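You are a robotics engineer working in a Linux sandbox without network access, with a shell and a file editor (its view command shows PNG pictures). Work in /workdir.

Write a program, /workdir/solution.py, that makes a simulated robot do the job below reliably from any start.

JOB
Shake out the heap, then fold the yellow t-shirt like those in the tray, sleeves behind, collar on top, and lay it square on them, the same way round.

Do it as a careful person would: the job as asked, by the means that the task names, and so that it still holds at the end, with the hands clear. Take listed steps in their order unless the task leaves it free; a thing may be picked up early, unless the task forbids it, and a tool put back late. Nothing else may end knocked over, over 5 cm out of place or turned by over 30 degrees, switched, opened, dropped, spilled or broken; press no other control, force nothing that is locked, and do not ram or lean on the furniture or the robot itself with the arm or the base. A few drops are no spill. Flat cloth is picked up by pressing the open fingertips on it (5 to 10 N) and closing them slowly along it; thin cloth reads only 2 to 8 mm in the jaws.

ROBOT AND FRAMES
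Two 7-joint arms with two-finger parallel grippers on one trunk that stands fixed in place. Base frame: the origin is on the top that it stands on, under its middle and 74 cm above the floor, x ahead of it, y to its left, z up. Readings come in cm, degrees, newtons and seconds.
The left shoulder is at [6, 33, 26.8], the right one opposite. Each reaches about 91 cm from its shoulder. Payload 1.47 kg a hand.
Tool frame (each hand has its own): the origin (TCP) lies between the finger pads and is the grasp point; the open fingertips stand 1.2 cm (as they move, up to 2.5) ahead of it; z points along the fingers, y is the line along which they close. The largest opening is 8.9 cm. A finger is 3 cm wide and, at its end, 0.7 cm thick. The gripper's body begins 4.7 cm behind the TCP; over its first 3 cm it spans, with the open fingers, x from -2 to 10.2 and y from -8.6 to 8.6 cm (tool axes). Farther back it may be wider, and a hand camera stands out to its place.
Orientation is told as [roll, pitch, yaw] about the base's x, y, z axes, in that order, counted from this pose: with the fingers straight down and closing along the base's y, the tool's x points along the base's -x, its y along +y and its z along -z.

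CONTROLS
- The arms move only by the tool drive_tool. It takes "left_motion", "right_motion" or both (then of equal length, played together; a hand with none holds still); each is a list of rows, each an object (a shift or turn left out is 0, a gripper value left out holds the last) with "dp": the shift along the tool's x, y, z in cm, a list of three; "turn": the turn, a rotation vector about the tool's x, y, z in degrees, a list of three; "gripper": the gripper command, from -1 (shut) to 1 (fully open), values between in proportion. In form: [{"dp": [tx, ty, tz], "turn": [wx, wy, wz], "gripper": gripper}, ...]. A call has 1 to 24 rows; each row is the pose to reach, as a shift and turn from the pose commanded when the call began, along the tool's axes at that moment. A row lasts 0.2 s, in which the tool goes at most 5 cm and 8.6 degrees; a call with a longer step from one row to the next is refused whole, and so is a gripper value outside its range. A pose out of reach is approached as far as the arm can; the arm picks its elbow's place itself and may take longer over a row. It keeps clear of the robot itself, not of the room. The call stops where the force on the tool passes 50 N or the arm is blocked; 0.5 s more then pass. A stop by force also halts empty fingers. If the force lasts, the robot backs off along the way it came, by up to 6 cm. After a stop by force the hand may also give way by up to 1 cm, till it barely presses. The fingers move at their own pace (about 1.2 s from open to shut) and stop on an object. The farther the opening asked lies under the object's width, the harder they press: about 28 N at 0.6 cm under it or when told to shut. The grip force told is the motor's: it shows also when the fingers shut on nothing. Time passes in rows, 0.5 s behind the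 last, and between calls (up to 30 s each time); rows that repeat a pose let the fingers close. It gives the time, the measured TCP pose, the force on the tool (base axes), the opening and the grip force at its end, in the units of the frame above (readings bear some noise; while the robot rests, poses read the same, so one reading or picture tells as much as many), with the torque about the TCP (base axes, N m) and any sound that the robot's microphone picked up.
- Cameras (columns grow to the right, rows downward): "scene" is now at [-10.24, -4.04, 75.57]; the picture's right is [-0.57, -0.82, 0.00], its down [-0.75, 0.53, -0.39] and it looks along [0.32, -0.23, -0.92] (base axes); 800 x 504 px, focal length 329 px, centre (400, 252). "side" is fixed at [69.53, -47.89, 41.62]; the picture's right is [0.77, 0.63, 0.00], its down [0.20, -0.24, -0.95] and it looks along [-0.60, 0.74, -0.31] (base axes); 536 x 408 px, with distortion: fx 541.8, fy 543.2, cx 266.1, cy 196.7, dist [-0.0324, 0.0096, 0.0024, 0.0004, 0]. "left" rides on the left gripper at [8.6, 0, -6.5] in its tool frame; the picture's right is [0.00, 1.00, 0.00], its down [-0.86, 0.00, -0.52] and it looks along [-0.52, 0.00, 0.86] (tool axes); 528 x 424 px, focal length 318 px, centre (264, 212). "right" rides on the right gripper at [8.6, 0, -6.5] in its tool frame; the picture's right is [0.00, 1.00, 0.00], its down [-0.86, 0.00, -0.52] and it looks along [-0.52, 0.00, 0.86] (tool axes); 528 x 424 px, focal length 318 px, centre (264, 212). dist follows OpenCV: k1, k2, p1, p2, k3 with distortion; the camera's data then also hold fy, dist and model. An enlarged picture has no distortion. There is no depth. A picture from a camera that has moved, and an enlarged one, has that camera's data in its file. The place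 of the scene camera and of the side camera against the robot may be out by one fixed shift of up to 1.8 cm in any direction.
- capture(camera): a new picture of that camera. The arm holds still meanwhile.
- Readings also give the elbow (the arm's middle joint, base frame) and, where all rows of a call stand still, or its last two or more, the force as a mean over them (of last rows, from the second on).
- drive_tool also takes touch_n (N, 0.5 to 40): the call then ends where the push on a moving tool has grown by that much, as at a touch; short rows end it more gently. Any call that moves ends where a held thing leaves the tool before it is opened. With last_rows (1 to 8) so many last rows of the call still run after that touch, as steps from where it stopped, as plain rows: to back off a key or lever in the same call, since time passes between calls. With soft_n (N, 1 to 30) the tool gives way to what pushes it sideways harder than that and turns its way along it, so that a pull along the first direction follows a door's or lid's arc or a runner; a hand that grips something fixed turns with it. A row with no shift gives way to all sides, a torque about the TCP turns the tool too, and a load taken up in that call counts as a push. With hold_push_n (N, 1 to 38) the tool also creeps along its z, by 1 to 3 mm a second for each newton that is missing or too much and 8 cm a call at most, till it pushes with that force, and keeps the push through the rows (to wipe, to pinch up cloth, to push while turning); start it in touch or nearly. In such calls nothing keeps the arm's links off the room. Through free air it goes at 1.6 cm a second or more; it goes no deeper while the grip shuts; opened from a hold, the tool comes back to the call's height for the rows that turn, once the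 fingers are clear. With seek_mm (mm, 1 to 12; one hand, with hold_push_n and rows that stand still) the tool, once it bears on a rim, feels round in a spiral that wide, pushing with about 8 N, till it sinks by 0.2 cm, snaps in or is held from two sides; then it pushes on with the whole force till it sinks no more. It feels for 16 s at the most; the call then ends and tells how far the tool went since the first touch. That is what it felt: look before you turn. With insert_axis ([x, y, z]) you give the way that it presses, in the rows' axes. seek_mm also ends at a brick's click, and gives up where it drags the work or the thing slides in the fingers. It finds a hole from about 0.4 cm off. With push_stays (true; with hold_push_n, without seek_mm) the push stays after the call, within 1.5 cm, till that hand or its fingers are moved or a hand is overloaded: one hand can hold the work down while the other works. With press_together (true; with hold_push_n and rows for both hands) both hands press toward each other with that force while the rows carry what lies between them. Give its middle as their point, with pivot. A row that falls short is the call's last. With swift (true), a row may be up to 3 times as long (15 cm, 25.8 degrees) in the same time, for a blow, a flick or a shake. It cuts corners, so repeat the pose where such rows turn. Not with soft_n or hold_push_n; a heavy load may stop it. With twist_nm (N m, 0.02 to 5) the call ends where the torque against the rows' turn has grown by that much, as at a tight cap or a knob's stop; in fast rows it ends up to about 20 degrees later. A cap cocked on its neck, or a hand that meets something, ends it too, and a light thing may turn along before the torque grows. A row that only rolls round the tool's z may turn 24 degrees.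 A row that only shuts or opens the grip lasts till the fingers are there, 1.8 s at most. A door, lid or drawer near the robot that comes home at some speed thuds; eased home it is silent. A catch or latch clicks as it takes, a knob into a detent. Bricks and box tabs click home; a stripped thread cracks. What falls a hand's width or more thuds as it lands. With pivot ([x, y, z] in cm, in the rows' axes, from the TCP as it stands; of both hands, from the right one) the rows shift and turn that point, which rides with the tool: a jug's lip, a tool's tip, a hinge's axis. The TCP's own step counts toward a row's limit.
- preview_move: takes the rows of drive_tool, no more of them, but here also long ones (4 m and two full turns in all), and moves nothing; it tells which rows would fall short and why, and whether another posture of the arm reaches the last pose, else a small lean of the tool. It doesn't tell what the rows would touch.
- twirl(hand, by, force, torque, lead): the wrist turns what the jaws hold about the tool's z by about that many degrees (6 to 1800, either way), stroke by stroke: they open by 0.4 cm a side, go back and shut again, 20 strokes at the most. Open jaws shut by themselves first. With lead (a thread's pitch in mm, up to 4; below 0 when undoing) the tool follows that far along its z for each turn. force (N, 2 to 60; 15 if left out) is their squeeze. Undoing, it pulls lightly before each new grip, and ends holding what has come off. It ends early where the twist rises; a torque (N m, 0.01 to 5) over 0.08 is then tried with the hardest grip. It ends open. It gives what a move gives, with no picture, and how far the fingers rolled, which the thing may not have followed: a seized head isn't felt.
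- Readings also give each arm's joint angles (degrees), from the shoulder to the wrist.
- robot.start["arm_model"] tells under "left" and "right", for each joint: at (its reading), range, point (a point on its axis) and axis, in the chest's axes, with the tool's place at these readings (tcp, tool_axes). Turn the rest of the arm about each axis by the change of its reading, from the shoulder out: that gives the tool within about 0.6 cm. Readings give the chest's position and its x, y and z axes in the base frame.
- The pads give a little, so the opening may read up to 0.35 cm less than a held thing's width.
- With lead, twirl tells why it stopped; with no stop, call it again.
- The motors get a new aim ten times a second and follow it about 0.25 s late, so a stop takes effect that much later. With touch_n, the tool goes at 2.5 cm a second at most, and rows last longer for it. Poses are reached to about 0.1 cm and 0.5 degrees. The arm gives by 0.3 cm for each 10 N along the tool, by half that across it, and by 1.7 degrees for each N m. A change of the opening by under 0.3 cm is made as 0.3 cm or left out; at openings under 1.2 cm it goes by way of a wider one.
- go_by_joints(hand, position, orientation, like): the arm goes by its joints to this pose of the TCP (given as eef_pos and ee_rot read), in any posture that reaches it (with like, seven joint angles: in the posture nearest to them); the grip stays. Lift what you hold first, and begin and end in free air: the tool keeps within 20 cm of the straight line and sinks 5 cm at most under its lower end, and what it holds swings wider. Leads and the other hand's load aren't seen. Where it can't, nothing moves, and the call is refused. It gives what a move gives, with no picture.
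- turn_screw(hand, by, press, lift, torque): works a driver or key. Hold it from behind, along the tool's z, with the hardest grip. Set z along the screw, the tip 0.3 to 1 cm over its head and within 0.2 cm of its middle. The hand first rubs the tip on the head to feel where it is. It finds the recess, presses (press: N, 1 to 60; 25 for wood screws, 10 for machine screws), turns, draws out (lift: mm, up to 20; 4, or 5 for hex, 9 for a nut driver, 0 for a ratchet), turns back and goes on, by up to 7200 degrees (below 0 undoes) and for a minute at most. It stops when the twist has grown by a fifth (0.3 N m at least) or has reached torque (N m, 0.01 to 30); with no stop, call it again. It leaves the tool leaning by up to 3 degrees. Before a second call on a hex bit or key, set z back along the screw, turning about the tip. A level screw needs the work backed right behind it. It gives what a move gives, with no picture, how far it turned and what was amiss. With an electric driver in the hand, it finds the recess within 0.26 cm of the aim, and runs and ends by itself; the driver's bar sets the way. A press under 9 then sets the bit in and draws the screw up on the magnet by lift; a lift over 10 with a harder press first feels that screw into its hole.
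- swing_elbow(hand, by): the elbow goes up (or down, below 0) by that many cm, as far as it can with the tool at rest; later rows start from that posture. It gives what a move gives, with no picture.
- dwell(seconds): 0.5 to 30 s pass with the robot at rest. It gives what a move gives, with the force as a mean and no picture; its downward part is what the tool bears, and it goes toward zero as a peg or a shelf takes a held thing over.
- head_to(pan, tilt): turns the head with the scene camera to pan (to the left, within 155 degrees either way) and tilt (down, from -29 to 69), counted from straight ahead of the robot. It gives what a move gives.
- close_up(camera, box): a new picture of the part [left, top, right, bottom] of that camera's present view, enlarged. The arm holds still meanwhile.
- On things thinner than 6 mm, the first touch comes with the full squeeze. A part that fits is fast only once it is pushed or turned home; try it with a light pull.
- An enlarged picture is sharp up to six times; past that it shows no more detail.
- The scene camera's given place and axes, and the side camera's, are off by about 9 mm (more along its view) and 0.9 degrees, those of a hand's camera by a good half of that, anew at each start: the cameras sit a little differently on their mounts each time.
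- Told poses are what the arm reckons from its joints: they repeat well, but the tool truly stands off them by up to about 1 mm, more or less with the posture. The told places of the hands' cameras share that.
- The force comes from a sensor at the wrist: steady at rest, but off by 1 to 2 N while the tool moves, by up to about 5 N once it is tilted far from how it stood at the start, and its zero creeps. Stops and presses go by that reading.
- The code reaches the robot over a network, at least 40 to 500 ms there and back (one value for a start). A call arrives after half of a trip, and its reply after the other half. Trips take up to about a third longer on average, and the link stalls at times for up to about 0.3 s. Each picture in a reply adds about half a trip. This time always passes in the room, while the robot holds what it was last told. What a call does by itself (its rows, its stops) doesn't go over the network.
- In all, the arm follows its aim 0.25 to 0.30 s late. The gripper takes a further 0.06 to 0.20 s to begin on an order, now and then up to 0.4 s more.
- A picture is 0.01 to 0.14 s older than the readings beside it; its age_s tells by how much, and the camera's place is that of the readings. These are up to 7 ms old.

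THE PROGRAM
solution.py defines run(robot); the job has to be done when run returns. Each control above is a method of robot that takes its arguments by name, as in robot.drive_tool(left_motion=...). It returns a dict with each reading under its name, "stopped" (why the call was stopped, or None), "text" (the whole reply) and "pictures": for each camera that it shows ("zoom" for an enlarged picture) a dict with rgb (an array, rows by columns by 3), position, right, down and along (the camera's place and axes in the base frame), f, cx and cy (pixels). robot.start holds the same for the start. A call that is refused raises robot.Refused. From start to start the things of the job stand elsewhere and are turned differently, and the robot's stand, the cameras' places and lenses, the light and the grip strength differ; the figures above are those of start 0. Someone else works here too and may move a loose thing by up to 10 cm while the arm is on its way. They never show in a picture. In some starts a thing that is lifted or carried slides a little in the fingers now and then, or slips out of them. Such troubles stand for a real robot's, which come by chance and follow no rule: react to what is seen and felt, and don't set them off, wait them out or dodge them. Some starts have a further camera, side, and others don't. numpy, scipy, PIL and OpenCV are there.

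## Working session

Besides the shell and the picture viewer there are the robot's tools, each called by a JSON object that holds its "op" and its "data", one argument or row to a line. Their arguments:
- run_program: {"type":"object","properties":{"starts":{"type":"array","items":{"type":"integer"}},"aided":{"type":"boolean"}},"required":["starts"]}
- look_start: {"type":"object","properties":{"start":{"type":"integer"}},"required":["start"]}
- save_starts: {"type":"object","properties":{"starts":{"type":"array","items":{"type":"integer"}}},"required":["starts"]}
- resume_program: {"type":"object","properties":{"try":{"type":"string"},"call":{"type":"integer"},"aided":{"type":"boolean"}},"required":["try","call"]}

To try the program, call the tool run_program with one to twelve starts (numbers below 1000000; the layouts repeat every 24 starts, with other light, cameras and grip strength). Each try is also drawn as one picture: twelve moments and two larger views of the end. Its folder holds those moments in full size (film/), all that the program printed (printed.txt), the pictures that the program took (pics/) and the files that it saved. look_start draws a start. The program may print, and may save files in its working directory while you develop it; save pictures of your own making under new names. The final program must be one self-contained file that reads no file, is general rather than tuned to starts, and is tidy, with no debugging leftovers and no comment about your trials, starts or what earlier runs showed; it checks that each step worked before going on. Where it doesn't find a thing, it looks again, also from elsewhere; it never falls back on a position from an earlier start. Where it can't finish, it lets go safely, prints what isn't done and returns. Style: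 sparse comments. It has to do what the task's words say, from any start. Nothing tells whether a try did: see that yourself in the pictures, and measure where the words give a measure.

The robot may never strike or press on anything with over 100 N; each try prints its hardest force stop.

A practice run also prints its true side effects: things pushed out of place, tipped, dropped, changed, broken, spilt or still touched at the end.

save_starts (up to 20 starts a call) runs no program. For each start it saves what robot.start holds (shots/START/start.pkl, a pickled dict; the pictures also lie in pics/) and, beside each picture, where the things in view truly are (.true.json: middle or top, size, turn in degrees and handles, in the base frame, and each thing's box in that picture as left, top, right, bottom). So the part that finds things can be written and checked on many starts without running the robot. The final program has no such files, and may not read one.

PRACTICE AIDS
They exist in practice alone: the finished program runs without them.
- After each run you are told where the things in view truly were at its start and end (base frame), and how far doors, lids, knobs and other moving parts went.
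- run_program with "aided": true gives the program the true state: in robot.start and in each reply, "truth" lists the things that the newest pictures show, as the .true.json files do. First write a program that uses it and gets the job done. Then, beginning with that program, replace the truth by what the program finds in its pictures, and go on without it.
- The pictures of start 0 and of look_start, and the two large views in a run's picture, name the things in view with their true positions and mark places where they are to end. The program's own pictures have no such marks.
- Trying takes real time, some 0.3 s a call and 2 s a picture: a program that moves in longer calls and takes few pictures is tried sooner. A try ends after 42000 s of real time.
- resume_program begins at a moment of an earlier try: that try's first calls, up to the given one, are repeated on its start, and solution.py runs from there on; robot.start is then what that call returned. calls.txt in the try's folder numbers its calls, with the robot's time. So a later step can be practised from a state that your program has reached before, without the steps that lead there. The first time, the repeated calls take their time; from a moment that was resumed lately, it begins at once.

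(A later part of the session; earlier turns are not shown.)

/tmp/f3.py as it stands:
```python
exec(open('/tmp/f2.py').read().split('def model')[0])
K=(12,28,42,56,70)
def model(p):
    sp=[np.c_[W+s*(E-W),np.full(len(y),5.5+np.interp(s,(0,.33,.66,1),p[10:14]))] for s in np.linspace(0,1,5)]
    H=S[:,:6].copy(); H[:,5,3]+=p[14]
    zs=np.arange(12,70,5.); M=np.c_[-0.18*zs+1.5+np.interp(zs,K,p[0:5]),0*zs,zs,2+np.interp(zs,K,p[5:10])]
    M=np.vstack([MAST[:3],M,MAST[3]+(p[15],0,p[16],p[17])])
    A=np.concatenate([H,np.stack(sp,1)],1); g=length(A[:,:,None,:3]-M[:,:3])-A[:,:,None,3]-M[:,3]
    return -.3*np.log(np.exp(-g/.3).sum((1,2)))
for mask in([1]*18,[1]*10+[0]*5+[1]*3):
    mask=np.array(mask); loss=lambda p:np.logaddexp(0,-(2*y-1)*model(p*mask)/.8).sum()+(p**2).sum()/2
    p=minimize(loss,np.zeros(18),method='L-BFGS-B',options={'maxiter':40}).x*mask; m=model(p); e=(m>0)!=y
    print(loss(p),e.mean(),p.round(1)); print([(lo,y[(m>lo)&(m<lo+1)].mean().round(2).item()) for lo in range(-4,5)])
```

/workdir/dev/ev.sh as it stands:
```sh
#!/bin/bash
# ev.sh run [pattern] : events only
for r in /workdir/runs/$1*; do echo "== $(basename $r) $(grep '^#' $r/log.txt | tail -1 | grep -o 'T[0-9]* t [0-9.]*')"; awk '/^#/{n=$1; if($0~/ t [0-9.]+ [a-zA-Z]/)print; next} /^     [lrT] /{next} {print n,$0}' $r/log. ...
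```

```bash
cd /workdir && cat src/b_vision.py
```

```text
def disc(radius):
    return cv2.getStructuringElement(cv2.MORPH_ELLIPSE, (2 * max(int(radius), 1) + 1,) * 2)


def grid(x_range, y_range, step):
    return np.stack(np.meshgrid(np.arange(*x_range, step), np.arange(*y_range, step), indexing="ij"), -1)


def lifted(xy, z):
    xy = np.asarray(xy, float)
    return np.concatenate([xy, np.full(xy.shape[:-1] + (1,), float(z))], -1)


class Frame:
    """A frame on the table: v runs along the given bearing, u to the right of it."""

    def __init__(self, origin, angle):
        self.origin, self.angle = np.array(origin, float), float(angle)
        self.u, self.v = direction(angle - 90), direction(angle)

    def place(self, uv):
        return self.origin + np.asarray(uv, float) @ np.array([self.u, self.v])

    def local(self, xy):
        return (np.asarray(xy) - self.origin) @ np.array([self.u, self.v]).T

    def moved(self, along, across=0.0):
        return Frame(self.place((across, along)), self.angle)

    def toward(self, other, share):
        return Frame(self.origin + share * (other.origin - self.origin), self.angle + share * (other.angle - self.angle))


def between(left, right):
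    """The frame midway between two points, with u toward the right one."""
    return Frame((left + right) / 2, wrap(bearing(right - left) + 90))


class View:
    """A head camera picture; the correction is a turn and shift on the mount and a fixed shift."""

    def __init__(self, picture, correction, gains=1.0):
        self.picture, self.gains = picture, gains
        axes = np.array([picture[key] for key in ("right", "down", "along")]).T
        self.axes = axes @ Rotation.from_rotvec(correction[:3], degrees=True).as_matrix()
        self.position = picture["position"] + axes @ correction[3:6] + correction[6:]
        self.focal, self.centre = picture["f"], np.array([picture["cx"], picture["cy"]])

    @property
    def rgb(self):
        return (self.picture["rgb"] * self.gains / 255).astype(np.float32)

    def project(self, points):
        local = (np.asarray(points, float) - self.position) @ self.axes
        return self.centre + self.focal * local[..., :2] / np.maximum(local[..., 2:], 1.0)

    def unproject(self, pixels, z):
        rays = lifted((np.asarray(pixels) - self.centre) / self.focal, 1) @ self.axes.T
        return (self.position + rays * (z - self.position[2]) / np.minimum(rays[..., 2:], -0.01))[..., :2]

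    def scale(self, point):
        return self.focal / ((np.asarray(point) - self.position) @ self.axes[:, 2])

    def sample(self, image, points, outside=0.0):
        pixels = self.project(points)
        return ndimage.map_coordinates(image.astype(np.float32), [pixels[..., 1], pixels[..., 0]],
                                       order=1, cval=outside)

    def colours(self):
        hue, saturation, value = cv2.split(cv2.cvtColor(cv2.GaussianBlur(self.rgb, (0, 0), 1), cv2.COLOR_RGB2HSV))
        lit = value > 0.12
        return {"yellow": lit & (hue > 37) & (hue < 68) & (saturation > 0.35) & (hue + 30 * saturation > 60),
                "shaded": lit & (hue > 31) & (hue < 68) & (hue + 30 * saturation > 56) & (saturation > 0.35),
                "green": lit & (hue > 85) & (hue < 175) & (saturation > 0.12),
                "blue": lit & (hue > 190) & (hue < 250) & (saturation > 0.25),
                "red": (value > 0.4) & ((hue < 18) | (hue > 345)) & (saturation > 0.53)}

    def blobs(self, mask, z):
        """The outlines on the plane z of the mask's patches."""
        contours, _ = cv2.findContours(mask.astype(np.uint8), cv2.RETR_EXTERNAL, cv2.CHAIN_APPROX_NONE)
        shapes = [self.unproject(contour[:, 0], z) for contour in contours if len(contour) > 40]
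        return [Outline(shape) for shape in shapes if length(shape).max() < 130]


class Outline:
    """A closed anticlockwise curve on the table, evenly sampled."""
    STEP = 0.25

    def __init__(self, points, smooth=1.0):
        points = np.asarray(points, float)
        area = cv2.contourArea(points.astype(np.float32), oriented=True)
        closed = np.vstack([points, points[:1]])[::1 if area > 0 else -1]
        run = np.r_[0, np.cumsum(length(np.diff(closed, axis=0)))]
        marks = np.linspace(0, run[-1], max(int(run[-1] / self.STEP), 8), endpoint=False)
        even = np.stack([np.interp(marks, run, column) for column in closed.T], -1)
        self.points = ndimage.gaussian_filter1d(even, smooth, axis=0, mode="wrap")
        self.area = abs(area)
        moments = cv2.moments(self.points.astype(np.float32))
        self.centre = np.array([moments["m10"], moments["m01"]]) / max(moments["m00"], 1e-6)
        self.normals = self.outward(0.75)
        self.tree = cKDTree(self.points)

    def ahead(self, distance):
        return np.roll(self.points, -int(round(distance / self.STEP)), axis=0)

    def outward(self, span):
        return unit(self.ahead(span) - self.ahead(-span))[:, ::-1] * (1, -1)

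    def bends(self, span):
        """The turn at each point, positive at outer corners."""
        return wrap(bearing(self.ahead(span) - self.points) - bearing(self.points - self.ahead(-span)))

    def outside(self, points):
        """Signed distance, positive outside."""
        distance, index = self.tree.query(points)
        return distance * np.sign(np.sum((points - self.points[index]) * self.normals[index], -1) + 1e-9)


class Head:
    def __init__(self, arms):
        self.arms = arms
        self.correction, self.gains = np.zeros(9), np.ones(3)
        self.sightings = []
        self.aim = self.wide = None

    def view(self, picture):
        return View(picture, self.correction, self.gains)

    def look(self, pan=0.0, tilt=62.0):
        if self.aim != (pan, tilt):
            self.arms.call("head_to", pan=float(pan), tilt=float(tilt))
            self.aim = (pan, tilt)
        self.wide = self.arms.call("capture", camera="scene")["pictures"]["scene"]
        return self.view(self.wide)

    def shows(self, xy):
        pixels = self.view(self.wide).project(lifted(xy, 0.6))
        return np.all((pixels > 3) & (pixels < np.array(self.wide["rgb"].shape[1::-1]) - 4))

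    def zoom(self, points, border):
        """An enlarged view of the points with a border in cm."""
        view, points = self.view(self.wide), np.atleast_2d(points)
        size = np.array(self.wide["rgb"].shape[1::-1])
        pixels = view.project(points)
        extent = np.ptp(pixels, axis=0) + 2 * border * view.scale(points.mean(0))
        half = size * np.clip((extent / size).max(), 1 / 5.5, 0.98) / 2
        middle = np.clip((pixels.min(0) + pixels.max(0)) / 2, half, size - half)
        box = [int(edge) for edge in (*(middle - half), *(middle + half))]
        return self.view(self.arms.call("close_up", camera="scene", box=box)["pictures"]["zoom"])

    def balance_white(self):
        """Takes the white of the robot's own shoulders as neutral."""
        view = View(self.wide, self.correction)
        spots = np.vstack([lifted(grid((-2, 2), (-2, 2), 0.25).reshape(-1, 2) + SHOULDER[hand][:2], 30)
                           for hand in HANDS])
        white = np.array([np.median(view.sample(channel, spots)) for channel in cv2.split(view.rgb)])
        self.gains = np.clip(white.mean() / np.maximum(white, 0.01), 0.8, 1.25)

    def sight_fingertips(self, hand):
        """Finds the shut black fingertips and refits the camera's correction to all sightings."""
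        at = self.arms.at(hand)
        view = self.zoom(at_tips(at)[:3], 7)
        pixel = find_fingertips(view, at)
        if pixel is not None:
            self.sightings.append((view.picture, at_tips(at)[:3], pixel))
            self.correction = least_squares(lambda guess: np.r_[self.misses(guess).ravel() / 0.1, guess / 1.5],
                                            self.correction, loss="soft_l1").x

    def misses(self, correction):
        views = [(View(picture, correction), tip, pixel) for picture, tip, pixel in self.sightings]
        return np.array([(view.project(tip) - pixel) / view.scale(tip) for view, tip, pixel in views])


def find_fingertips(view, at):
    tip = at_tips(at)[:3]
    scale, expected = view.scale(tip), view.project(tip)
    reach = int(4 * scale)

    def silhouette(back):
        corners = [(x * wide, y * thick, z) for x in (-1, 1) for y in (-1, 1)
                   for wide, thick, z in ((1.3, 0.6, 0), (1.55, 0.7, -0.3), (1.55, 0.7, -back))]
        pixels = view.project(tip + np.array(corners) @ tool_axes(at).T) - expected + reach
        hull = cv2.convexHull(np.round(16 * pixels).astype(np.int32))
        return cv2.fillConvexPoly(np.zeros((2 * reach + 1,) * 2, np.uint8), hull, 1, shift=4)

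    inner = silhouette(1.5)
    rim = cv2.dilate(inner, disc(0.5 * scale)) & ~silhouette(5.0)
    brightness = np.log(np.maximum(view.rgb.max(-1), 0.12))
    contrast = cv2.filter2D(np.minimum(brightness, np.log(0.3)), -1, rim / rim.sum() - inner / inner.sum())
    rows, columns = np.indices(contrast.shape)
    contrast[np.hypot(columns - expected[0], rows - expected[1]) > 4.5 * scale] = 0
    _, best, _, pixel = cv2.minMaxLoc(contrast)
    return np.array(pixel, float) if best > 0.4 else None


class Table:
    """The top's edges, where the wood's warm colour falls off, and the things on it as obstacles."""

    def __init__(self, ahead, astern=None):
        def edge(view, angle, span, nearest):
            red, _, blue = cv2.split(cv2.GaussianBlur(view.rgb, (0, 0), 1))
            warmth = 0.7 * np.log(np.maximum(red - blue, 0.04)) + 0.3 * np.log(red + 0.02)
            lines = view.sample(warmth, lifted(Frame((0, 0), angle).place(grid(span, (nearest, 110), 0.5)), 0), np.nan)
            drops = ndimage.correlate1d(lines, np.clip(np.arange(7, -8, -1), -3, 3) / 18, axis=1)
            drop = np.percentile(np.nan_to_num(drops), 45, axis=0)
            found = np.flatnonzero((drop > 0.17) & (drop == ndimage.maximum_filter1d(drop, 21)))
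            return nearest + found[0] / 2 if len(found) else 110.0

        self.front = edge(ahead, 0, (-28, 28), 25)
        self.left = edge(ahead, 90, (24, min(self.front, 60) - 1), 36)
        self.right = edge(ahead, -90, (1 - min(self.front, 60), -24), 36)
        self.back = edge(astern, 180, (-20, 20), 55) if astern else 5.0
        self.pile = None

    def inside(self, xy):
        x, y = np.moveaxis(xy, -1, 0)
        return np.min([self.front - x, self.back + x, self.left - y, self.right + y], axis=0)

    def clear(self, xy):
        """Distance from the tray, the arms' feet and the mast's foot."""
        xy = np.asarray(xy, float)
        beyond = np.abs(self.pile.frame.local(xy)) - self.pile.size / 2 - 3.3
        tray = length(np.maximum(beyond, 0)) + np.minimum(beyond.max(-1), 0)
        return np.min([tray, length(xy) - 5] + [length(xy - SHOULDER[hand][:2]) - 6.5 for hand in HANDS], axis=0)


class Packet:
    """The rectangle round a folded shirt; v points to the end nearest the given bearing."""

    def __init__(self, outline, near):
        def bulk(angle):
            sides = np.abs(outline.normals @ direction(angle)) < 0.3
            base = outline.normals @ direction(angle) < -0.95
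            return wrap(4 * (bearing(outline.outward(2.5)[sides | base]) - angle)) / 4

        angle = cv2.minAreaRect(outline.points.astype(np.float32))[2]
        angle += 90 * round(wrap(near - angle) / 90)
        for _ in range(2):
            off = np.sort(bulk(angle))
            angle += off[len(off) // 5:len(off) - len(off) // 5].mean() if len(off) else 0
        local = Frame((0, 0), angle).local(outline.points)
        self.frame = Frame(Frame((0, 0), angle).place((local.min(0) + local.max(0)) / 2), angle)
        self.size = np.ptp(local, axis=0)
        self.outline = outline
        self.fill = outline.area / self.size.prod()


def find_pile(view, z):
    """The top shirt of the pile, with v toward its collar: the end with the neck's hollow."""
    mask = cv2.morphologyEx(view.colours()["green"].astype(np.uint8), cv2.MORPH_OPEN, disc(1))
    for outline in view.blobs(cv2.morphologyEx(mask, cv2.MORPH_CLOSE, disc(2)), z):
        _, size, angle = cv2.minAreaRect(outline.points.astype(np.float32))
        if min(size) > 14 and max(size) < 32 and outline.area > 0.75 * np.prod(size) and length(outline.centre) < 80:
            def hollow(packet):
                end = np.stack([np.linspace(-0.45, 0.45, 19), np.full(19, 0.5)], -1) * packet.size
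                return outline.outside(packet.frame.place(end)).mean()
            lengthwise = angle + (90 if size[1] > size[0] else 0)
            return max((Packet(outline, lengthwise + turn) for turn in (0, 180)), key=hollow)
    return None


def find_shirt(view, table, z=0.6):
    """The shirt's outline; on the pile only its lit top counts, as the tray's wood resembles it in shade."""
    colours = view.colours()
    scale = view.focal / 80
    sure = cv2.morphologyEx(colours["yellow"].astype(np.uint8), cv2.MORPH_OPEN, disc(0.4 * scale))
    near = cv2.distanceTransform(1 - sure, cv2.DIST_L2, 3) < 2.5 * scale
    yellow = near & (colours["shaded"] | colours["blue"] | colours["red"]) if z < PILE_TOP else sure
    yellow = cv2.morphologyEx(yellow.astype(np.uint8), cv2.MORPH_CLOSE, disc(0.25 * scale))
    yellow = cv2.morphologyEx(yellow, cv2.MORPH_OPEN, disc(0.25 * scale))
    found = [outline for outline in view.blobs(yellow, z) if outline.area > 80 and table.inside(outline.centre) > -8]

    def solid(outline):
        inner = outline.centre + np.multiply.outer((0.2, 0.4, 0.6), outline.points - outline.centre)
        return view.sample(sure, lifted(inner, z)).mean()

    return max((outline for outline in found if solid(outline) > 0.4), key=lambda o: o.area, default=None)


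def hemmed(view, outline, z=0.6):
    """For each outline point, how clearly a stitch line runs along the edge a hem's width inside."""
    depths = np.arange(0.3, 2.8, 0.05)
    points = outline.points[:, None] - outline.outward(1.0)[:, None] * depths[:, None]
    profile = view.sample(np.log(view.rgb[..., :2].mean(-1) + 0.02), lifted(points, z))
    profile = ndimage.gaussian_filter(profile, (1.2, 1.0), mode=("wrap", "nearest"))
    groove = np.minimum(profile[:, :-12], profile[:, 12:]) - profile[:, 6:-6]
    depth = groove[:, 6:32].max(1)
    stitched = (depth > 0.07) & (depth < 0.45) & (np.abs(outline.bends(1.0)) < 35)
    return ndimage.uniform_filter1d(stitched.astype(float), 21, mode="wrap")


HALF_SHIRT = np.array([(0, 0), (15.9, 0), (15.9, 27.5), (18.9, 26), (24.5, 35.2), (13.4, 40.6),
                       (6.2, 43), (4.8, 44), (0, 42)])
SHIRT = Outline(np.vstack([HALF_SHIRT, HALF_SHIRT[-2:0:-1] * (-1, 1)])).points[::4]
BODY = SHIRT[(np.abs(SHIRT[:, 0]) < 12.5) | (SHIRT[:, 1] < 24)]
PILE_TOP = 4.4


class Sight:
    """The yellow shirt as one enlarged picture shows it."""

    def __init__(self, view, outline):
        self.view, self.outline = view, outline
        self.hemmed = hemmed(view, outline)

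    def has_moved(self, view, table):
        """Whether a later view, in which the arms may hide some of the shirt, shows it elsewhere."""
        now = find_shirt(view, table)
        return now is not None and np.sum(self.outline.outside(now.points) > 1.8) * now.STEP > 8

    def chest_print(self):
        """The points, four to a square cm, at which the print on the chest shows."""
        points = grid((-30, 30), (-30, 30), 0.5).reshape(-1, 2) + self.outline.centre
        hull = Outline(cv2.convexHull(self.outline.points.astype(np.float32))[:, 0])
        points, colours = points[hull.outside(points) < 0], self.view.colours()
        return points[self.view.sample(colours["blue"] | colours["red"], lifted(points, 0.6)) > 0.5]

    def face_up(self):
        return len(self.chest_print()) > 45

    def cuffs(self):
        """For each outline point, how much it looks like the middle of a cuff that lies free."""
        outline = self.outline
        normals = outline.outward(1.5)

        def recedes(start, end):
            return np.clip(np.sum(unit(outline.ahead(start) - outline.ahead(end)) * normals, -1), 0, 0.85) / 0.85

        free = np.max([(0.4 + recedes(span, span + 2.5)) * (0.4 + recedes(-span, -span - 2.5)) for span in (4, 5.5)], 0)
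        straight = 1 / (1 + (outline.bends(2.0) / 45) ** 2)
        outlying = length(outline.points - outline.centre)
        outlying /= outlying.max()
        return ndimage.uniform_filter1d((self.hemmed + 0.2) * free / 2 * straight * outlying, 9, mode="wrap")

    def edge(self, index):
        return self.outline.points[index], self.outline.outward(1.5)[index]

    def edge_near(self, xy):
        return self.edge(self.outline.tree.query(xy)[1])

    def fit(self, frame, model, reach=6.0):
        """Slides the model onto the outline."""
        outline = self.outline
        for limit in np.geomspace(reach, 0.6, 24):
            points = frame.place(model)
            distance, index = outline.tree.query(points)
            weight = 1 / (1 + (distance / limit) ** 2)
            normals, arms = outline.normals[index], points - frame.origin
            slopes = np.c_[normals, np.radians(arms[:, 0] * normals[:, 1] - arms[:, 1] * normals[:, 0])]
            gaps = np.sum((outline.points[index] - points) * normals, -1)
            step = np.linalg.lstsq(np.vstack([slopes * weight[:, None], np.eye(3) / 2]),
                                   np.r_[gaps * weight, 0, 0, 0], rcond=None)[0]
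            frame = Frame(frame.origin + step[:2], frame.angle + step[2])
        return frame

    def misfit(self, frame, model):
        return np.abs(self.outline.outside(frame.place(model)))

    def hem_side(self, known=None):
        """The frame in the middle of a long, straight, hemmed stretch of the outline, if there is one."""
        outline, likely = self.outline, self.hemmed
        if known:
            likely = np.maximum(likely, np.all(np.abs(known.local(outline.points)) < (17, 2.5), -1))
        level = likely * (np.abs(outline.bends(3.0)) < 35)
        run = ndimage.uniform_filter1d(level, int(24 / outline.STEP), mode="wrap") * (np.abs(outline.bends(11)) < 30)
        middle = run.argmax()
        return Frame(outline.points[middle], bearing(-outline.outward(10)[middle])) if run[middle] > 0.55 else None

    def hem(self, known=None):
        """The shirt's frame and the two ends of its hem, if most of the hem lies straight."""
        frame = self.hem_side(known)
        if frame is None:
            return None
        near = np.roll(self.outline.points, 90 - self.outline.tree.query(frame.origin)[1], axis=0)[:180]
        start, end = (np.argmax(frame.local(near) @ (side, -1)) for side in (-1, 1))
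        frame = between(near[start], near[end])
        straight = np.abs(frame.local(near[start:end])[:, 1]).max(initial=0) < 2.8
        return (frame, near[[start, end]]) if straight and 21 < length(near[end] - near[start]) < 35 else None

    def outermost(self, frame, side, low, high):
        """The u, counted outward, and the v of the cloth's farthest point to one side between two heights."""
        local = frame.local(self.outline.points) * (side, 1)
        return max(local[(local[:, 1] > low) & (local[:, 1] < high)].tolist(), default=(0, low))

    def extent(self, frame, side, low, high):
        return self.outermost(frame, side, low, high)[0]
```

```bash
cd /workdir && cat src/c_moves.py; cat dev/f3.py dev/_v.py
```

```text
class Grip:
    """A pinch at the cloth's edge: one finger stays on the cloth, the other sweeps the edge in."""

    def __init__(self, edge, normal, depth=2.1, lean=4.0, z=0.7):
        self.normal, self.lean, self.z = unit(normal), lean, z
        self.point = np.asarray(edge) - depth * self.normal
        self.opening = depth + 2.2

    def headings(self, hand):
        middle = azimuth(hand, self.point)
        turns = wrap(bearing(self.normal) + np.array([90, -90]) - middle)
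        return middle + turns[np.abs(turns) < 160]

    def descent(self, heading):
        xy = self.point + self.normal * self.opening / 2
        return [pose(xy, self.z + height, heading, self.lean * self.normal, self.opening) for height in (11, 3.5, 1, 0)]


class Move:
    """Grips, and stages of fingertip poses to follow from them, whose headings count from the grips'."""

    def __init__(self, grips, *stages):
        self.grips, self.stages = grips, stages

    def routes(self, starts):
        def posture(hand, heading):
            start, descent = at_tips(starts[hand]), self.grips[hand].descent(heading)
            onward = [altered(tip, heading=tip[HEADING] + heading) for stage in self.stages for tip in stage[hand]]
            return Posture(hand, [start] + swing(hand, start, descent[0]) + descent[1:] + onward)

        counts = [6, 1, 2] + [len(next(iter(stage.values()))) for stage in self.stages]
        choices = [[posture(hand, heading) for heading in grip.headings(hand)] for hand, grip in self.grips.items()]
        return [Route(starts, dict(zip(self.grips, postures)), counts) for postures in itertools.product(*choices)]


def fold_arc(start, end, height, raised=0.7):
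    """The way of an edge, held at the height raised, that is folded over from start to end."""
    shares = np.linspace(0, 1, 9)[1:]
    rise = 0.37 * length(end - start) * np.abs(np.sin(np.pi * shares)) ** 0.9 * (1 - 0.3 * shares)
    heights = np.maximum(0.7 + shares * (height - 0.7) + rise, raised + shares * (height - raised))
    return [pose(start + share * (end - start), z, 0) for share, z in zip(shares, heights)]


def sweeping_arc(start, end, height):
    """Overshoots in the air, so that the rest of a long edge falls over with the part that is held."""
    beyond = end + np.clip(12 - length(end - start) / 2, 0, 4) * unit(end - start)
    return fold_arc(start, beyond, 7 - length(end - start) / 12)[1::2] + [pose(end, height + 1, 0), pose(end, height, 0)]


def drawing(start, shift):
    """Draws the cloth along by its edge, which is held higher than the tray's rim."""
    return [pose(start + share * shift, z, 0) for share, z in ((0.15, 2.5), (0.5, DRAW_HEIGHT), (1, DRAW_HEIGHT))]


# Distance from the end and height, as shares of the hanging length, that lay cloth down without a ruck.
LAYING = np.array([(1, 1.02), (0.78, 0.82), (0.52, 0.55), (0.28, 0.28), (0.1, 0.09), (0, 0)])
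SHAKING = np.array([(8, -3), (8, -3), (-4, 1), (-4, 1)] * 2 + [(0, 0)] * 2)
DIAGONAL, DRAG, DRAW, DRAW_HEIGHT = 48, 6, 9, 5


def trailing(hand, start, line, turn):
    """One hand lifts the shirt clear from its start, then lays it out along the line's v."""
    rise = [altered(start, z=z) for z in (max(start[Z], 35), DIAGONAL + 11)]
    lay = [pose(line.place((0, DRAG + along)), 3 + up, turn) for along, up in LAYING * DIAGONAL]
    return ({hand: [start] + rise + swing(hand, rise[-1], altered(lay[0], z=DIAGONAL + 8))},
            {hand: lay + [pose(line.origin, 1.5, turn)]})


def dragging(hand, grip, line):
    """Laying the shirt against the way that the gripped edge faced turns it over."""
    swung = azimuth(hand, line.place((0, DIAGONAL))) - azimuth(hand, grip.point)
    turn = swung + wrap(line.angle - bearing(grip.normal) - swung)
    return Move({hand: grip}, *trailing(hand, pose(grip.point - 2 * grip.normal, 14, 0), line, turn))


class Hanger:
    """Two hands, the first on the side of -u, that hold cloth which hangs down from them by drop."""

    def __init__(self, points, width, drop, goal):
        self.sides = dict(zip(points, (-1, 1)))
        self.width, self.drop, self.goal, self.height = width, drop, goal, drop + 8
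        self.spread = length(np.subtract(*points.values()))
        frame = between(*points.values())
        self.frame = Frame(frame.origin, goal.angle + wrap(frame.angle - goal.angle))

    def ways(self, stations):
        """Each station is a frame, a height and the hands' distance."""
        return {hand: [pose(frame.place((side * width / 2, 0)), z, frame.angle - self.frame.angle)
                       for frame, z, width in stations] for hand, side in self.sides.items()}

    def lift(self, along):
        return self.ways([(self.frame.toward(self.goal.moved(along), far), high * self.height,
                           self.spread + far * (self.width - self.spread))
                          for far, high in ((0.08, 0.2), (0.25, 0.5), (0.5, 0.8), (0.75, 0.95), (1, 1))])

    def peel(self, along):
        """Up and over the cloth, then round to the goal."""
        up = [(self.frame.moved(far * self.drop), high * self.height, self.width)
              for far, high in ((0.05, 0.14), (0.28, 0.38), (0.6, 0.68), (0.7, 1))]
        return self.ways(up + [(up[-1][0].toward(self.goal.moved(along), share), self.height + 1, self.width)
                               for share in (0.25, 0.5, 0.75, 1)])

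    def shake(self, along):
        return self.ways([(self.goal.moved(along + far), self.height + up, self.width) for far, up in SHAKING])

    def lay(self, trail, z=1.0):
        """Down to the goal; trail is the share of the cloth that is drawn out along its v, or against it."""
        return self.ways([(self.goal.moved(trail * far), z + up, self.width) for far, up in LAYING * self.drop])


class Ground:
    """Finds where on the table the shirt has room and the hands can work upright."""

    def __init__(self, table, behind):
        self.table = table
        self.angle = 180 if behind else 0
        self.sides = dict(zip(HANDS[::-1] if behind else HANDS, (-1, 1)))
        self.frame = Frame((0, 0), self.angle)
        points = self.frame.place(grid((-48, 49), (0, 91), 3.0))
        self.leans = {}
        for hand in HANDS:
            tips = np.zeros(points.shape[:2] + (len(LEANS), 7))
            tips[..., XY], tips[..., HEADING], tips[..., LEAN] = points[:, :, None], azimuth(hand, points)[..., None], LEANS
            room = arm_room(hand, at_tips(tips.reshape(-1, 7), -1))[1].reshape(tips.shape[:-1])
            self.leans[hand] = np.min(length(LEANS) + 6 * np.maximum(3 - room, 0), -1)

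    def effort(self, hand, xy):
        cells = (self.frame.local(np.atleast_2d(xy)) + (48, 0)).T / 3
        return (ndimage.map_coordinates(self.leans[hand], cells, order=1, cval=200) / 15) ** 2

    def crowding(self, xy):
        return np.sum(np.maximum([1 - self.table.inside(xy).min(), 1.5 - self.table.clear(xy).min()], 0) ** 2)

    def folding_places(self):
        """The frames where the shirt is spread, hem toward the robot, and where its first fold draws it to."""
        near = -int(np.sign(self.frame.local(self.table.pile.frame.origin)[0]) < 0) or 1
        crossing = next(hand for hand, side in self.sides.items() if side == near)
        spread = np.vstack([BODY[::2], (22, 27), (-22, 27), (22, 36), (-22, 36)])
        drawn = np.c_[near * np.minimum(near * spread[:, 0], 13.5), spread[:, 1]]

        def cost(frame):
            before = frame.moved(0, -near * DRAW)
            return (self.crowding(before.place(spread)) + self.crowding(frame.place(drawn))
                    + ((frame.angle - self.angle) / 30) ** 2 + (self.frame.local(frame.origin)[0] / 30) ** 2
                    + min(self.effort(crossing, frame.place((-16 * near, 3)))[0], 4)
                    + sum(self.effort(hand, frame.place(np.array([(8, -3), (7, 37)]) * (side, 1))).sum()
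                          + self.effort(hand, before.place((side * 13.5, 0)))[0] for hand, side in self.sides.items()))

        origins = self.frame.place(grid((-18, 19), (15, 31), 1.5)).reshape(-1, 2)
        best = min((Frame(origin, self.angle + turn) for origin in origins for turn in range(-24, 25, 6)), key=cost)
        return best.moved(0, -near * DRAW), best

    def turning_place(self):
        """A crosswise frame for the shirt, in which either hand reaches either end of the hem."""
        def cost(frame):
            work = frame.place([(-13.5, 0), (13.5, 0)])
            return (self.crowding(frame.place(BODY[::2])) + sum(self.effort(hand, work).sum() for hand in HANDS)
                    + (length(self.frame.local(frame.place((0, 20))) - (0, 38)) / 20) ** 2)

        origins = self.frame.place(grid((-24, 25), (26, 52), 2.0)).reshape(-1, 2)
        return min((Frame(origin, self.angle + turn) for origin in origins for turn in (-90, 90)), key=cost)

    def dragging_line(self, hand):
        """The frame where this hand ends with the shirt trailing along v, toward the other hand."""
        footprint = np.vstack([grid((-10, 11), (12, 58), 5.0).reshape(-1, 2), (-4, -2), (4, -2)])

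        def cost(line):
            return (self.crowding(line.place(footprint))
                    + self.effort(hand, line.place([(0, 0), (0, DIAGONAL + DRAG)])).sum() / 2
                    + self.effort(OTHER[hand], line.place([(-7, 45), (7, 45)])).sum()
                    + (length(self.frame.local(line.place((0, 24))) - (0, 40)) / 20) ** 2)

        middles = self.frame.place(grid((-18, 19), (30, 60), 3.0)).reshape(-1, 2)
        return min((Frame(middle, self.angle + self.sides[hand] * turn).moved(-24)
                    for middle in middles for turn in range(60, 136, 10)), key=cost)


class Handler:
    """Takes hold of cloth, moves it and lets it go."""

    def __init__(self, arms):
        self.arms = arms

    def holds(self, hand):
        return self.arms.opening[hand] < 1 and self.arms.width(hand) > 0.08

    def check(self, hands):
        if not all(self.holds(hand) for hand in hands):
            raise Setback("the cloth is not in the fingers")

    def choose(self, moves, margin):
        """The easiest of the moves that the arms can do with the fingers upright enough to pinch."""
        plans = [(move, route) for move in moves for route in move.routes(self.arms.poses()) if route.margin > margin]
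        for move, route in sorted(plans, key=lambda plan: plan[1].cost)[:5]:
            route = self.arms.vetted(route)
            if route and all(posture.effort[posture.chain][9] < 4 for posture in route.postures.values()):
                print("take margin", route.margin, {h[0]: w[-1] for h, w in route.stages[2].items()})  # DEV
                return move, route
        raise OutOfReach("the cloth is out of reach")

    def take(self, moves, margin, confirm):
        """Pinches the cloth, if confirm finds it still in place, and gives the ways of the move's stages."""
        move, route = self.choose(moves, margin)
        for ways in route.stages[:2]:
            self.arms.follow(ways, 8.0)
            confirm()
        self.arms.follow(route.stages[2], touch_n=12)
        if any(self.arms.tip(hand)[Z] > grip.z + 1.5 for hand, grip in move.grips.items()):
            raise Setback("the fingers met something above the cloth")
        closing = {}
        for hand, grip in move.grips.items():
            at = self.arms.at(hand)
            shut = at_tips(altered(at_tips(at), xy=grip.point, opening=0), -1)
            closing[hand] = [at + share * (altered(shut, z=at[Z]) - at) for share in np.r_[0, np.linspace(0, 1, 7)]]
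        try:
            self.arms.follow(closing, hold_push_n=6)
        except Setback:
            self.arms.follow({hand: way[-1:] for hand, way in closing.items()})
        self.check(closing)
        print("widths", [self.arms.width(h) for h in closing])  # DEV
        return route.stages[3:]

    def carry(self, ways, step=4.0, **options):
        self.arms.follow(ways, step, **options)
        self.check(ways)

    def ways(self, *stages):
        """The ways for stages of fingertip poses whose headings count from the present ones."""
        postures = {hand: Posture(hand, [self.arms.tip(hand)] + [
            altered(tip, heading=tip[HEADING] + self.arms.at(hand)[HEADING]) for stage in stages for tip in stage[hand]])
            for hand in stages[0]}
        route = Route(self.arms.poses(), postures, [len(next(iter(stage.values()))) for stage in stages])
        return (self.arms.vetted(route) or route).stages

    def release(self, wipes, play=1.9):
        """Opens the fingers by the play and strokes the pinched edge out along the given shifts."""
        tips = {}
        for hand, wipe in wipes.items():
            tip, opening = self.arms.tip(hand), self.arms.width(hand) + play
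            tips[hand] = [pose(tip[XY] + far * np.asarray(wipe), tip[Z] + up, 0, opening=opening)
                          for far, up in ((0, 0.3), (0, 0.6), (0.6, 1), (1, 3.3), (1, 11))]
        self.arms.follow(*self.ways(tips))


VAR={}
def skip(stage): return False
def checkpoint(J,stage):
    if time.time()-J.arms.robot.t0>VAR.get('limit',7000): raise KeyboardInterrupt
def restart(J):
    if VAR.get('once'): raise KeyboardInterrupt
def finish(robot):
    print('END',[(t['name'],t['centre'],t.get('corners'),t.get('top_z')) for t in robot.dwell(seconds=.5).get('truth',[]) if 'yellow' in t['name'] or 'green' in t['name']])
main=run
def experiment(robot):
    try: main(robot)
    except KeyboardInterrupt: print('TIME')
    finish(robot)
def on_pile(J):
    if not VAR.get('pat'): return
    R=J.arms.robot; finish(R); F=J.table.pile.frame; A=J.arms; h='right'
    def side():
        c=F.origin; out=unit(SHOULDER['left'][:2]-c) if not J.behind else direction(150)
        p=c+20*out; hd=bearing(out); hd=azimuth('left',p)+wrap(hd+180-azimuth('left',p))
        rt=A.vetted(A.route({'left':swing('left',A.tip('left'),pose(p,6,hd,50*out,8.9))}))
        if rt: A.follow(rt.stages[0],7.); A.call('capture',camera='left'); A.park(J.behind)
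    try:
        side()
        for uv in ((-4.5,-8.5),(4.5,-8.5),(0,1)):
            p=F.place(uv); hd=azimuth(h,p)+wrap(2*(F.angle-azimuth(h,p)))/2
            A.follow(A.route({h:[pose(p,10,hd,opening=5)]}).stages[0],7.)
            A.follow({h:[altered(A.at(h),z=7)]},touch_n=3); print('pat',A.tip(h)[Z])
            A.follow({h:[altered(A.at(h),z=13)]})
        A.park(J.behind); J.see(PILE_TOP+2.4,F.origin)
    except Setback as e: print('pat failed',e); J.let_go(); A.park(J.behind)
VAR.update(limit=7200,pat=1)
```

```bash
cd /workdir && dev/ev.sh 030_start57 | head -150
```

```text
== 030_start57 T7223 t 636.3
 STAGE survey
#5 pile [ 55.5 -25.6] 157.18 [19.1 23.4]
#13 calib [-0.36, 0.05, 0.62, 0.58, 0.37, -0.04, -0.35, -0.58, -0.13] 4 0.04
#18 pile [ 53.3 -26.8] 156.65 [18.9 22.9]
#18 table 77.5 5.0 41.0 86.5 place [30. 6.] 0.0
#18 STAGE shake_out
#20 SEE
#20 hem None False
#20 cuff right 0.65 (([44.3, 19. ]), ([-0.8, 0.6]))
#20 cuff left 0.65 (([44.3, 19. ]), ([-0.8, 0.6]))
#20 cuff left 0.65 (([44.3, 19. ]), ([-0.8, 0.6]))
#21 take margin 3.20 {'l': ([ 44.2, 19.1, 3.1, -126.9, -3.2, 2.4, 4.3])}
#27 widths [0.36]
#31 SEE
#31 cuff right 0.81 (([ 35.9, -15.5]), ([ 0.2, -1. ]))
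#32 take margin 3.98 {'r': ([ 35.9, -15.7, 3.1, 10.3, 0.7, -3.9, 4.3])}
#38 widths [0.32]
#42 drive_tool [2] {'touch_n': 3.5} T1073 t 66.8 stopped in row 2 (left hand): the force on the tool changed by as much as was asked; the commanded pose now lies on the r
#42 ! stopped in row 2 (left hand): the force on the tool changed by as much as was asked; the commanded pose now lies on the row's line, as far along as the tool got
#42 span 46.49
#50 SEE
#50 cuff right 0.31 (([37.7, 30.2]), ([-1. , 0.2]))
#53 STAGE shake_out
#55 SEE
#55 hem [[38.77, 35.02], [37.55, 3.34]] False
#56 take margin 2.39 {'l': ([38. , 33.1, 3. , 87.8, -3.7, 9.1, 4.3]), 'r': ([37. , 5.7, 3.1, 87.8, -4. , 0.2, 4.3])}
#62 widths [0.27, 0.41]
#68 STAGE shake_out
#70 SEE
#70 flat [29.6 14.9] -4.21 0.49 2.02 [19.99, 18.69] False
#70 STAGE fold_sides
#72 SEE
#72 fit [29.6 15.1] -4.91 0.62 1.86 [[16.3, 16.1, 20.2, 20.2], [16.3, 16.4, 18.0, 18.5]]
#73 take margin 6.30 {'r': ([ 60.6, -6.2, 3.1, -12.1, -0.8, -3.9, 3.8]), 'l': ([31.7, -1.7, 3.1, -4.9, -0.3, -4. , 4.1])}
#79 widths [0.36, 0.36]
#79 side 1 ['right', 'left'] [([16.6, 33. ]), ([14.3, 3.5])] 9.02 9.43
#82 SEE
#82 drawn [ 8.7 -0.3] -0.73
#87 STAGE fold_sides
#89 SEE
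#89 fit [28.2 6.8] -6.37 0.26 0.82 [[15.9, 16.1, 23.7, 24.3], [9.0, 9.4, 9.1, 8.8]]
#90 short right 6 [ 33.5 22.2 14.1 173.6 0.4 -5. 4.1] 5.57
#91 short right 6 [ 33.2 22.3 14.1 173.6 -5.9 -2.4 4.1] 4.85
#92 short right 6 [ 33.1 21.9 14. 173.6 -8.6 -11.6 4.1] 8.84
#93 short right 6 [ 33.5 21.8 14. 173.6 0.4 -14. 4.1] 8.35
#94 short right 6 [ 33.9 21.9 14. 173.6 9.4 -11.6 4.1] 6.22
#95 short right 6 [ 33.5 21.8 14. 173.6 0.4 -14. 4.1] 8.35
#96 take margin 2.60 {'l': ([62.6, 27.3, 3.1, 11.4, 7.9, 5.7, 3.8]), 'r': ([33.5, 22.5, 3.1, -6.4, 0.4, 4. , 4.1])}
#102 widths [0.24, 0.36]
#102 side -1 ['left', 'right'] [([-22. , 32.2]), ([-14. , 3.5])] -0.0 9.82
#106 STAGE fold_sides
#108 SEE
#108 fit [27.9 6.8] -7.19 0.16 0.60 [[9.2, 9.9, 10.3, 10.6], [8.8, 9.0, 8.5, 8.2]]
#108 STAGE fold_in_half
#110 SEE
#110 packet [49.2 4.7] -5.77 [18.9 43.7] 0.93
#110 fit [27.4 6.6] -6.99 0.24 0.72 [[9.3, 9.9, 10.3, 10.6], [8.5, 8.8, 8.4, 8.1]]
#111 take margin 2.62 {'l': ([28.1, 13.1, 3. , 83. , -8.5, -4.5, 4.8]), 'r': ([ 26.9, 0.3, 3. , -97. , 0.7, -7.2, 4.8])}
#117 widths [0.44, 0.48]
#123 STAGE fold_in_half
#125 SEE
#125 packet [59.9 3.9] -4.77 [19. 22.6] 0.91
#125 STAGE stack
#127 pile [ 53.3 -26.8] 156.63 [18.9 22.9]
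#129 SEE
#129 packet [59.9 3.9] -4.82 [19. 22.7] 0.91
#130 take margin 2.55 {'l': ([49.8, 11.5, 2.9, 85.2, -8. , 0.7, 6.2]), 'r': ([ 48.7, -2.2, 2.9, -94.8, -8. , 0.7, 6.2])}
#136 widths [0.88, 0.8]
#136 stack end [([ 62.3, -23. , 8.6, 66.6, -24.2, 14. , 0. ]), ([ 57.8, -36.2, 8.9, -113.4, 0. , 0. , 0. ])]
#144 SEE
#144 edges [0.1 1.5 0.2 3.5] -1.37 [19.1 27.8] 0.90
#145 END [('yellow t-shirt', [54.7, -27.9, 6.1], [[39.8, -30.6, 4.1], [60.3, -39.3, 7.3], [66.7, -23.5, 8.1], [47.9, -14.7, 4.3]], 8.8), ('folded green t-shirt', [54.1, -
#151 drive_tool [2] {'touch_n': 3} T4315 t 256.0 stopped in row 2 (right hand): the force on the tool changed by as much as was asked; the commanded pose now lies on the 
#151 ! stopped in row 2 (right hand): the force on the tool changed by as much as was asked; the commanded pose now lies on the row's line, as far along as the tool got
#151 pat 5.59
#154 drive_tool [2] {'touch_n': 3} T4410 t 262.4 stopped in row 2 (right hand): the force on the tool changed by as much as was asked; the commanded pose now lies on the 
#154 ! stopped in row 2 (right hand): the force on the tool changed by as much as was asked; the commanded pose now lies on the row's line, as far along as the tool got
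#154 pat 5.57
#157 drive_tool [2] {'touch_n': 3} T4499 t 268.8 stopped in row 2 (right hand): the force on the tool changed by as much as was asked; the commanded pose now lies on the 
#157 ! stopped in row 2 (right hand): the force on the tool changed by as much as was asked; the commanded pose now lies on the row's line, as far along as the tool got
#157 pat 5.65
#161 SEE
#161 Starting over: the shirt does not lie square on the pile.
#161 STAGE shake_out
#163 SEE
#163 hem None True
#163 cuff right 0.27 (([ 73.5, -24.9]), ([1. , 0.1]))
#163 cuff left 0.00 (([ 73.5, -24.9]), ([1. , 0.1]))
#163 cuff right 0.27 (([ 73.5, -24.9]), ([1. , 0.1]))
#164 short right 17 [ 45.4 21.6 57.7 157.4 -52. -30. 0. ] 6.19
#165 short right 17 [ 46.2 20.8 57.7 157.4 -30. -52. 0. ] 7.23
#166 short right 17 [ 47.2 20.6 57.7 157.4 -0. -60. 0. ] 3.53
#167 short right 17 [ 46.2 20.8 57.7 157.4 -30. -52. 0. ] 7.23
#168 short right 17 [ 45.4 21.6 57.7 157.4 -52. -30. 0. ] 6.19
#169 short right 17 [ 46.2 20.8 57.7 157.4 -30. -52. 0. ] 7.23
#170 take margin 1.64 {'r': ([ 73.7, -24.9, 3.1, -85.7, 2. , 0.8, 4.3])}
#175 drive_tool [3] {'touch_n': 12} T4593 t 286.5 stopped in row 3 (right hand): the force on the tool changed by as much as was asked; the commanded pose now lies on the
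#175 ! stopped in row 3 (right hand): the force on the tool changed by as much as was asked; the commanded pose now lies on the row's line, as far along as the tool got
#175 Trying again: the fingers met something above the cloth.
#178 STAGE shake_out
#180 SEE
#180 hem [[50.75, -12.62], [71.16, -23.93]] True
#180 cuff right 0.22 (([ 55.6, -14.4]), ([0.4, 0.9]))
#180 cuff left 0.22 (([ 55.6, -14.4]), ([0.4, 0.9]))
#180 cuff left 0.22 (([ 55.6, -14.4]), ([0.4, 0.9]))
#181 short left 16 [ 29.6 -20.2 58.8 -155.1 -21. 36.4 0. ] 6.53
#182 short left 16 [ 30.4 -20. 58.8 -155.1 0. 42. 0. ] 4.96
#183 short left 16 [ 29.3 -19.8 58.2 -155.1 -30. 52. 0. ] 6.93
#184 short left 16 [ 30.4 -19.5 58.2 -155.1 0. 60. 0. ] 9.29
#185 short left 16 [ 28.6 -20.6 58.2 -155.1 -52. 30. 0. ] 7.15
#186 short left 16 [ 30.4 -19.5 58.2 -155.1 0. 60. 0. ] 9.29
#186 Trying again: the cloth is out of reach.
#186 STAGE shake_out
#188 SEE
#188 hem [[50.78, -12.66], [70.95, -23.98]] True
#188 cuff right 0.12 (([ 73.7, -24.3]), ([1., 0.]))
#188 cuff left 0.09 (([ 55.8, -14.5]), ([0.4, 0.9]))
#188 cuff right 0.12 (([ 73.7, -24.3]), ([1., 0.]))
#189 short right 17 [ 45.4 21.7 57.7 157. -52. -30. 0. ] 6.15
#190 short right 17 [ 46.1 20.9 57.7 157. -30. -52. 0. ] 7.22
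#191 short right 17 [ 47.2 20.7 57.7 157. -0. -60. 0. ] 3.52
#192 short right 17 [ 46.1 20.9 57.7 157. -30. -52. 0. ] 7.22
#193 short right 17 [ 45.4 21.7 57.7 157. -52. -30. 0. ] 6.15
#194 short right 17 [ 46.1 20.9 57.7 157. -30. -52. 0. ] 7.22
#195 take margin 1.55 {'r': ([ 73.8, -25. , 3. , -88. , 2. , -15.2, 4.3])}
#200 drive_tool [3] {'touch_n': 12} T4697 t 307.7 stopped in row 2 (right hand): the force on the tool changed by as much as was asked; the commanded pose now lies on the
#200 ! stopped in row 2 (right hand): the force on the tool changed by as much as was asked; the commanded pose now lies on the row's line, as far along as the tool got
#200 Trying again: the fingers met something above the cloth.
#203 STAGE shake_out
#205 SEE
#205 hem None True
#205 cuff right 0.16 (([ 65.2, -42.7]), ([ 0.3, -1. ]))
#205 cuff left 0.00 (([ 65.2, -42.7]), ([ 0.3, -1. ]))
#205 cuff right 0.16 (([ 65.2, -42.7]), ([ 0.3, -1. ]))
#206 short right 18 [ 36.4 28.5 57.2 170. -52. -30. 0. ] 3.91
#207 short right 18 [ 37.2 27.7 57.2 170. -30. -52. 0. ] 6.67
#208 short right 18 [ 38.2 27.4 57.2 170. -0. -60. 0. ] 5.03
#209 short right 18 [ 37.2 27.7 57.2 170. -30. -52. 0. ] 6.67
#210 short right 18 [ 38.2 27.4 57.2 170. -0. -60. 0. ] 5.03
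#211 short right 18 [ 37.2 27.7 57.2 170. -30. -52. 0. ] 6.67
#212 take margin 2.08 {'r': ([ 65. , -43. , 3. , -163.1, -6.4, -6.1, 4.3])}
#217 drive_tool [3] {'touch_n': 12} T4802 t 327.7 stopped in row 3 (right hand): the force on the tool changed by as much as was asked; the commanded pose now lies on the
#217 ! stopped in row 3 (right hand): the force on the tool changed by as much as was asked; the commanded pose now lies on the row's line, as far along as the tool got
#217 Trying again: the fingers met something above the cloth.
#220 STAGE shake_out
#222 SEE
#222 hem None True
#222 cuff right 0.09 (([ 65.3, -42.7]), ([ 0.3, -1. ]))
#222 cuff left 0.00 (([ 65.3, -42.7]), ([ 0.3, -1. ]))
```

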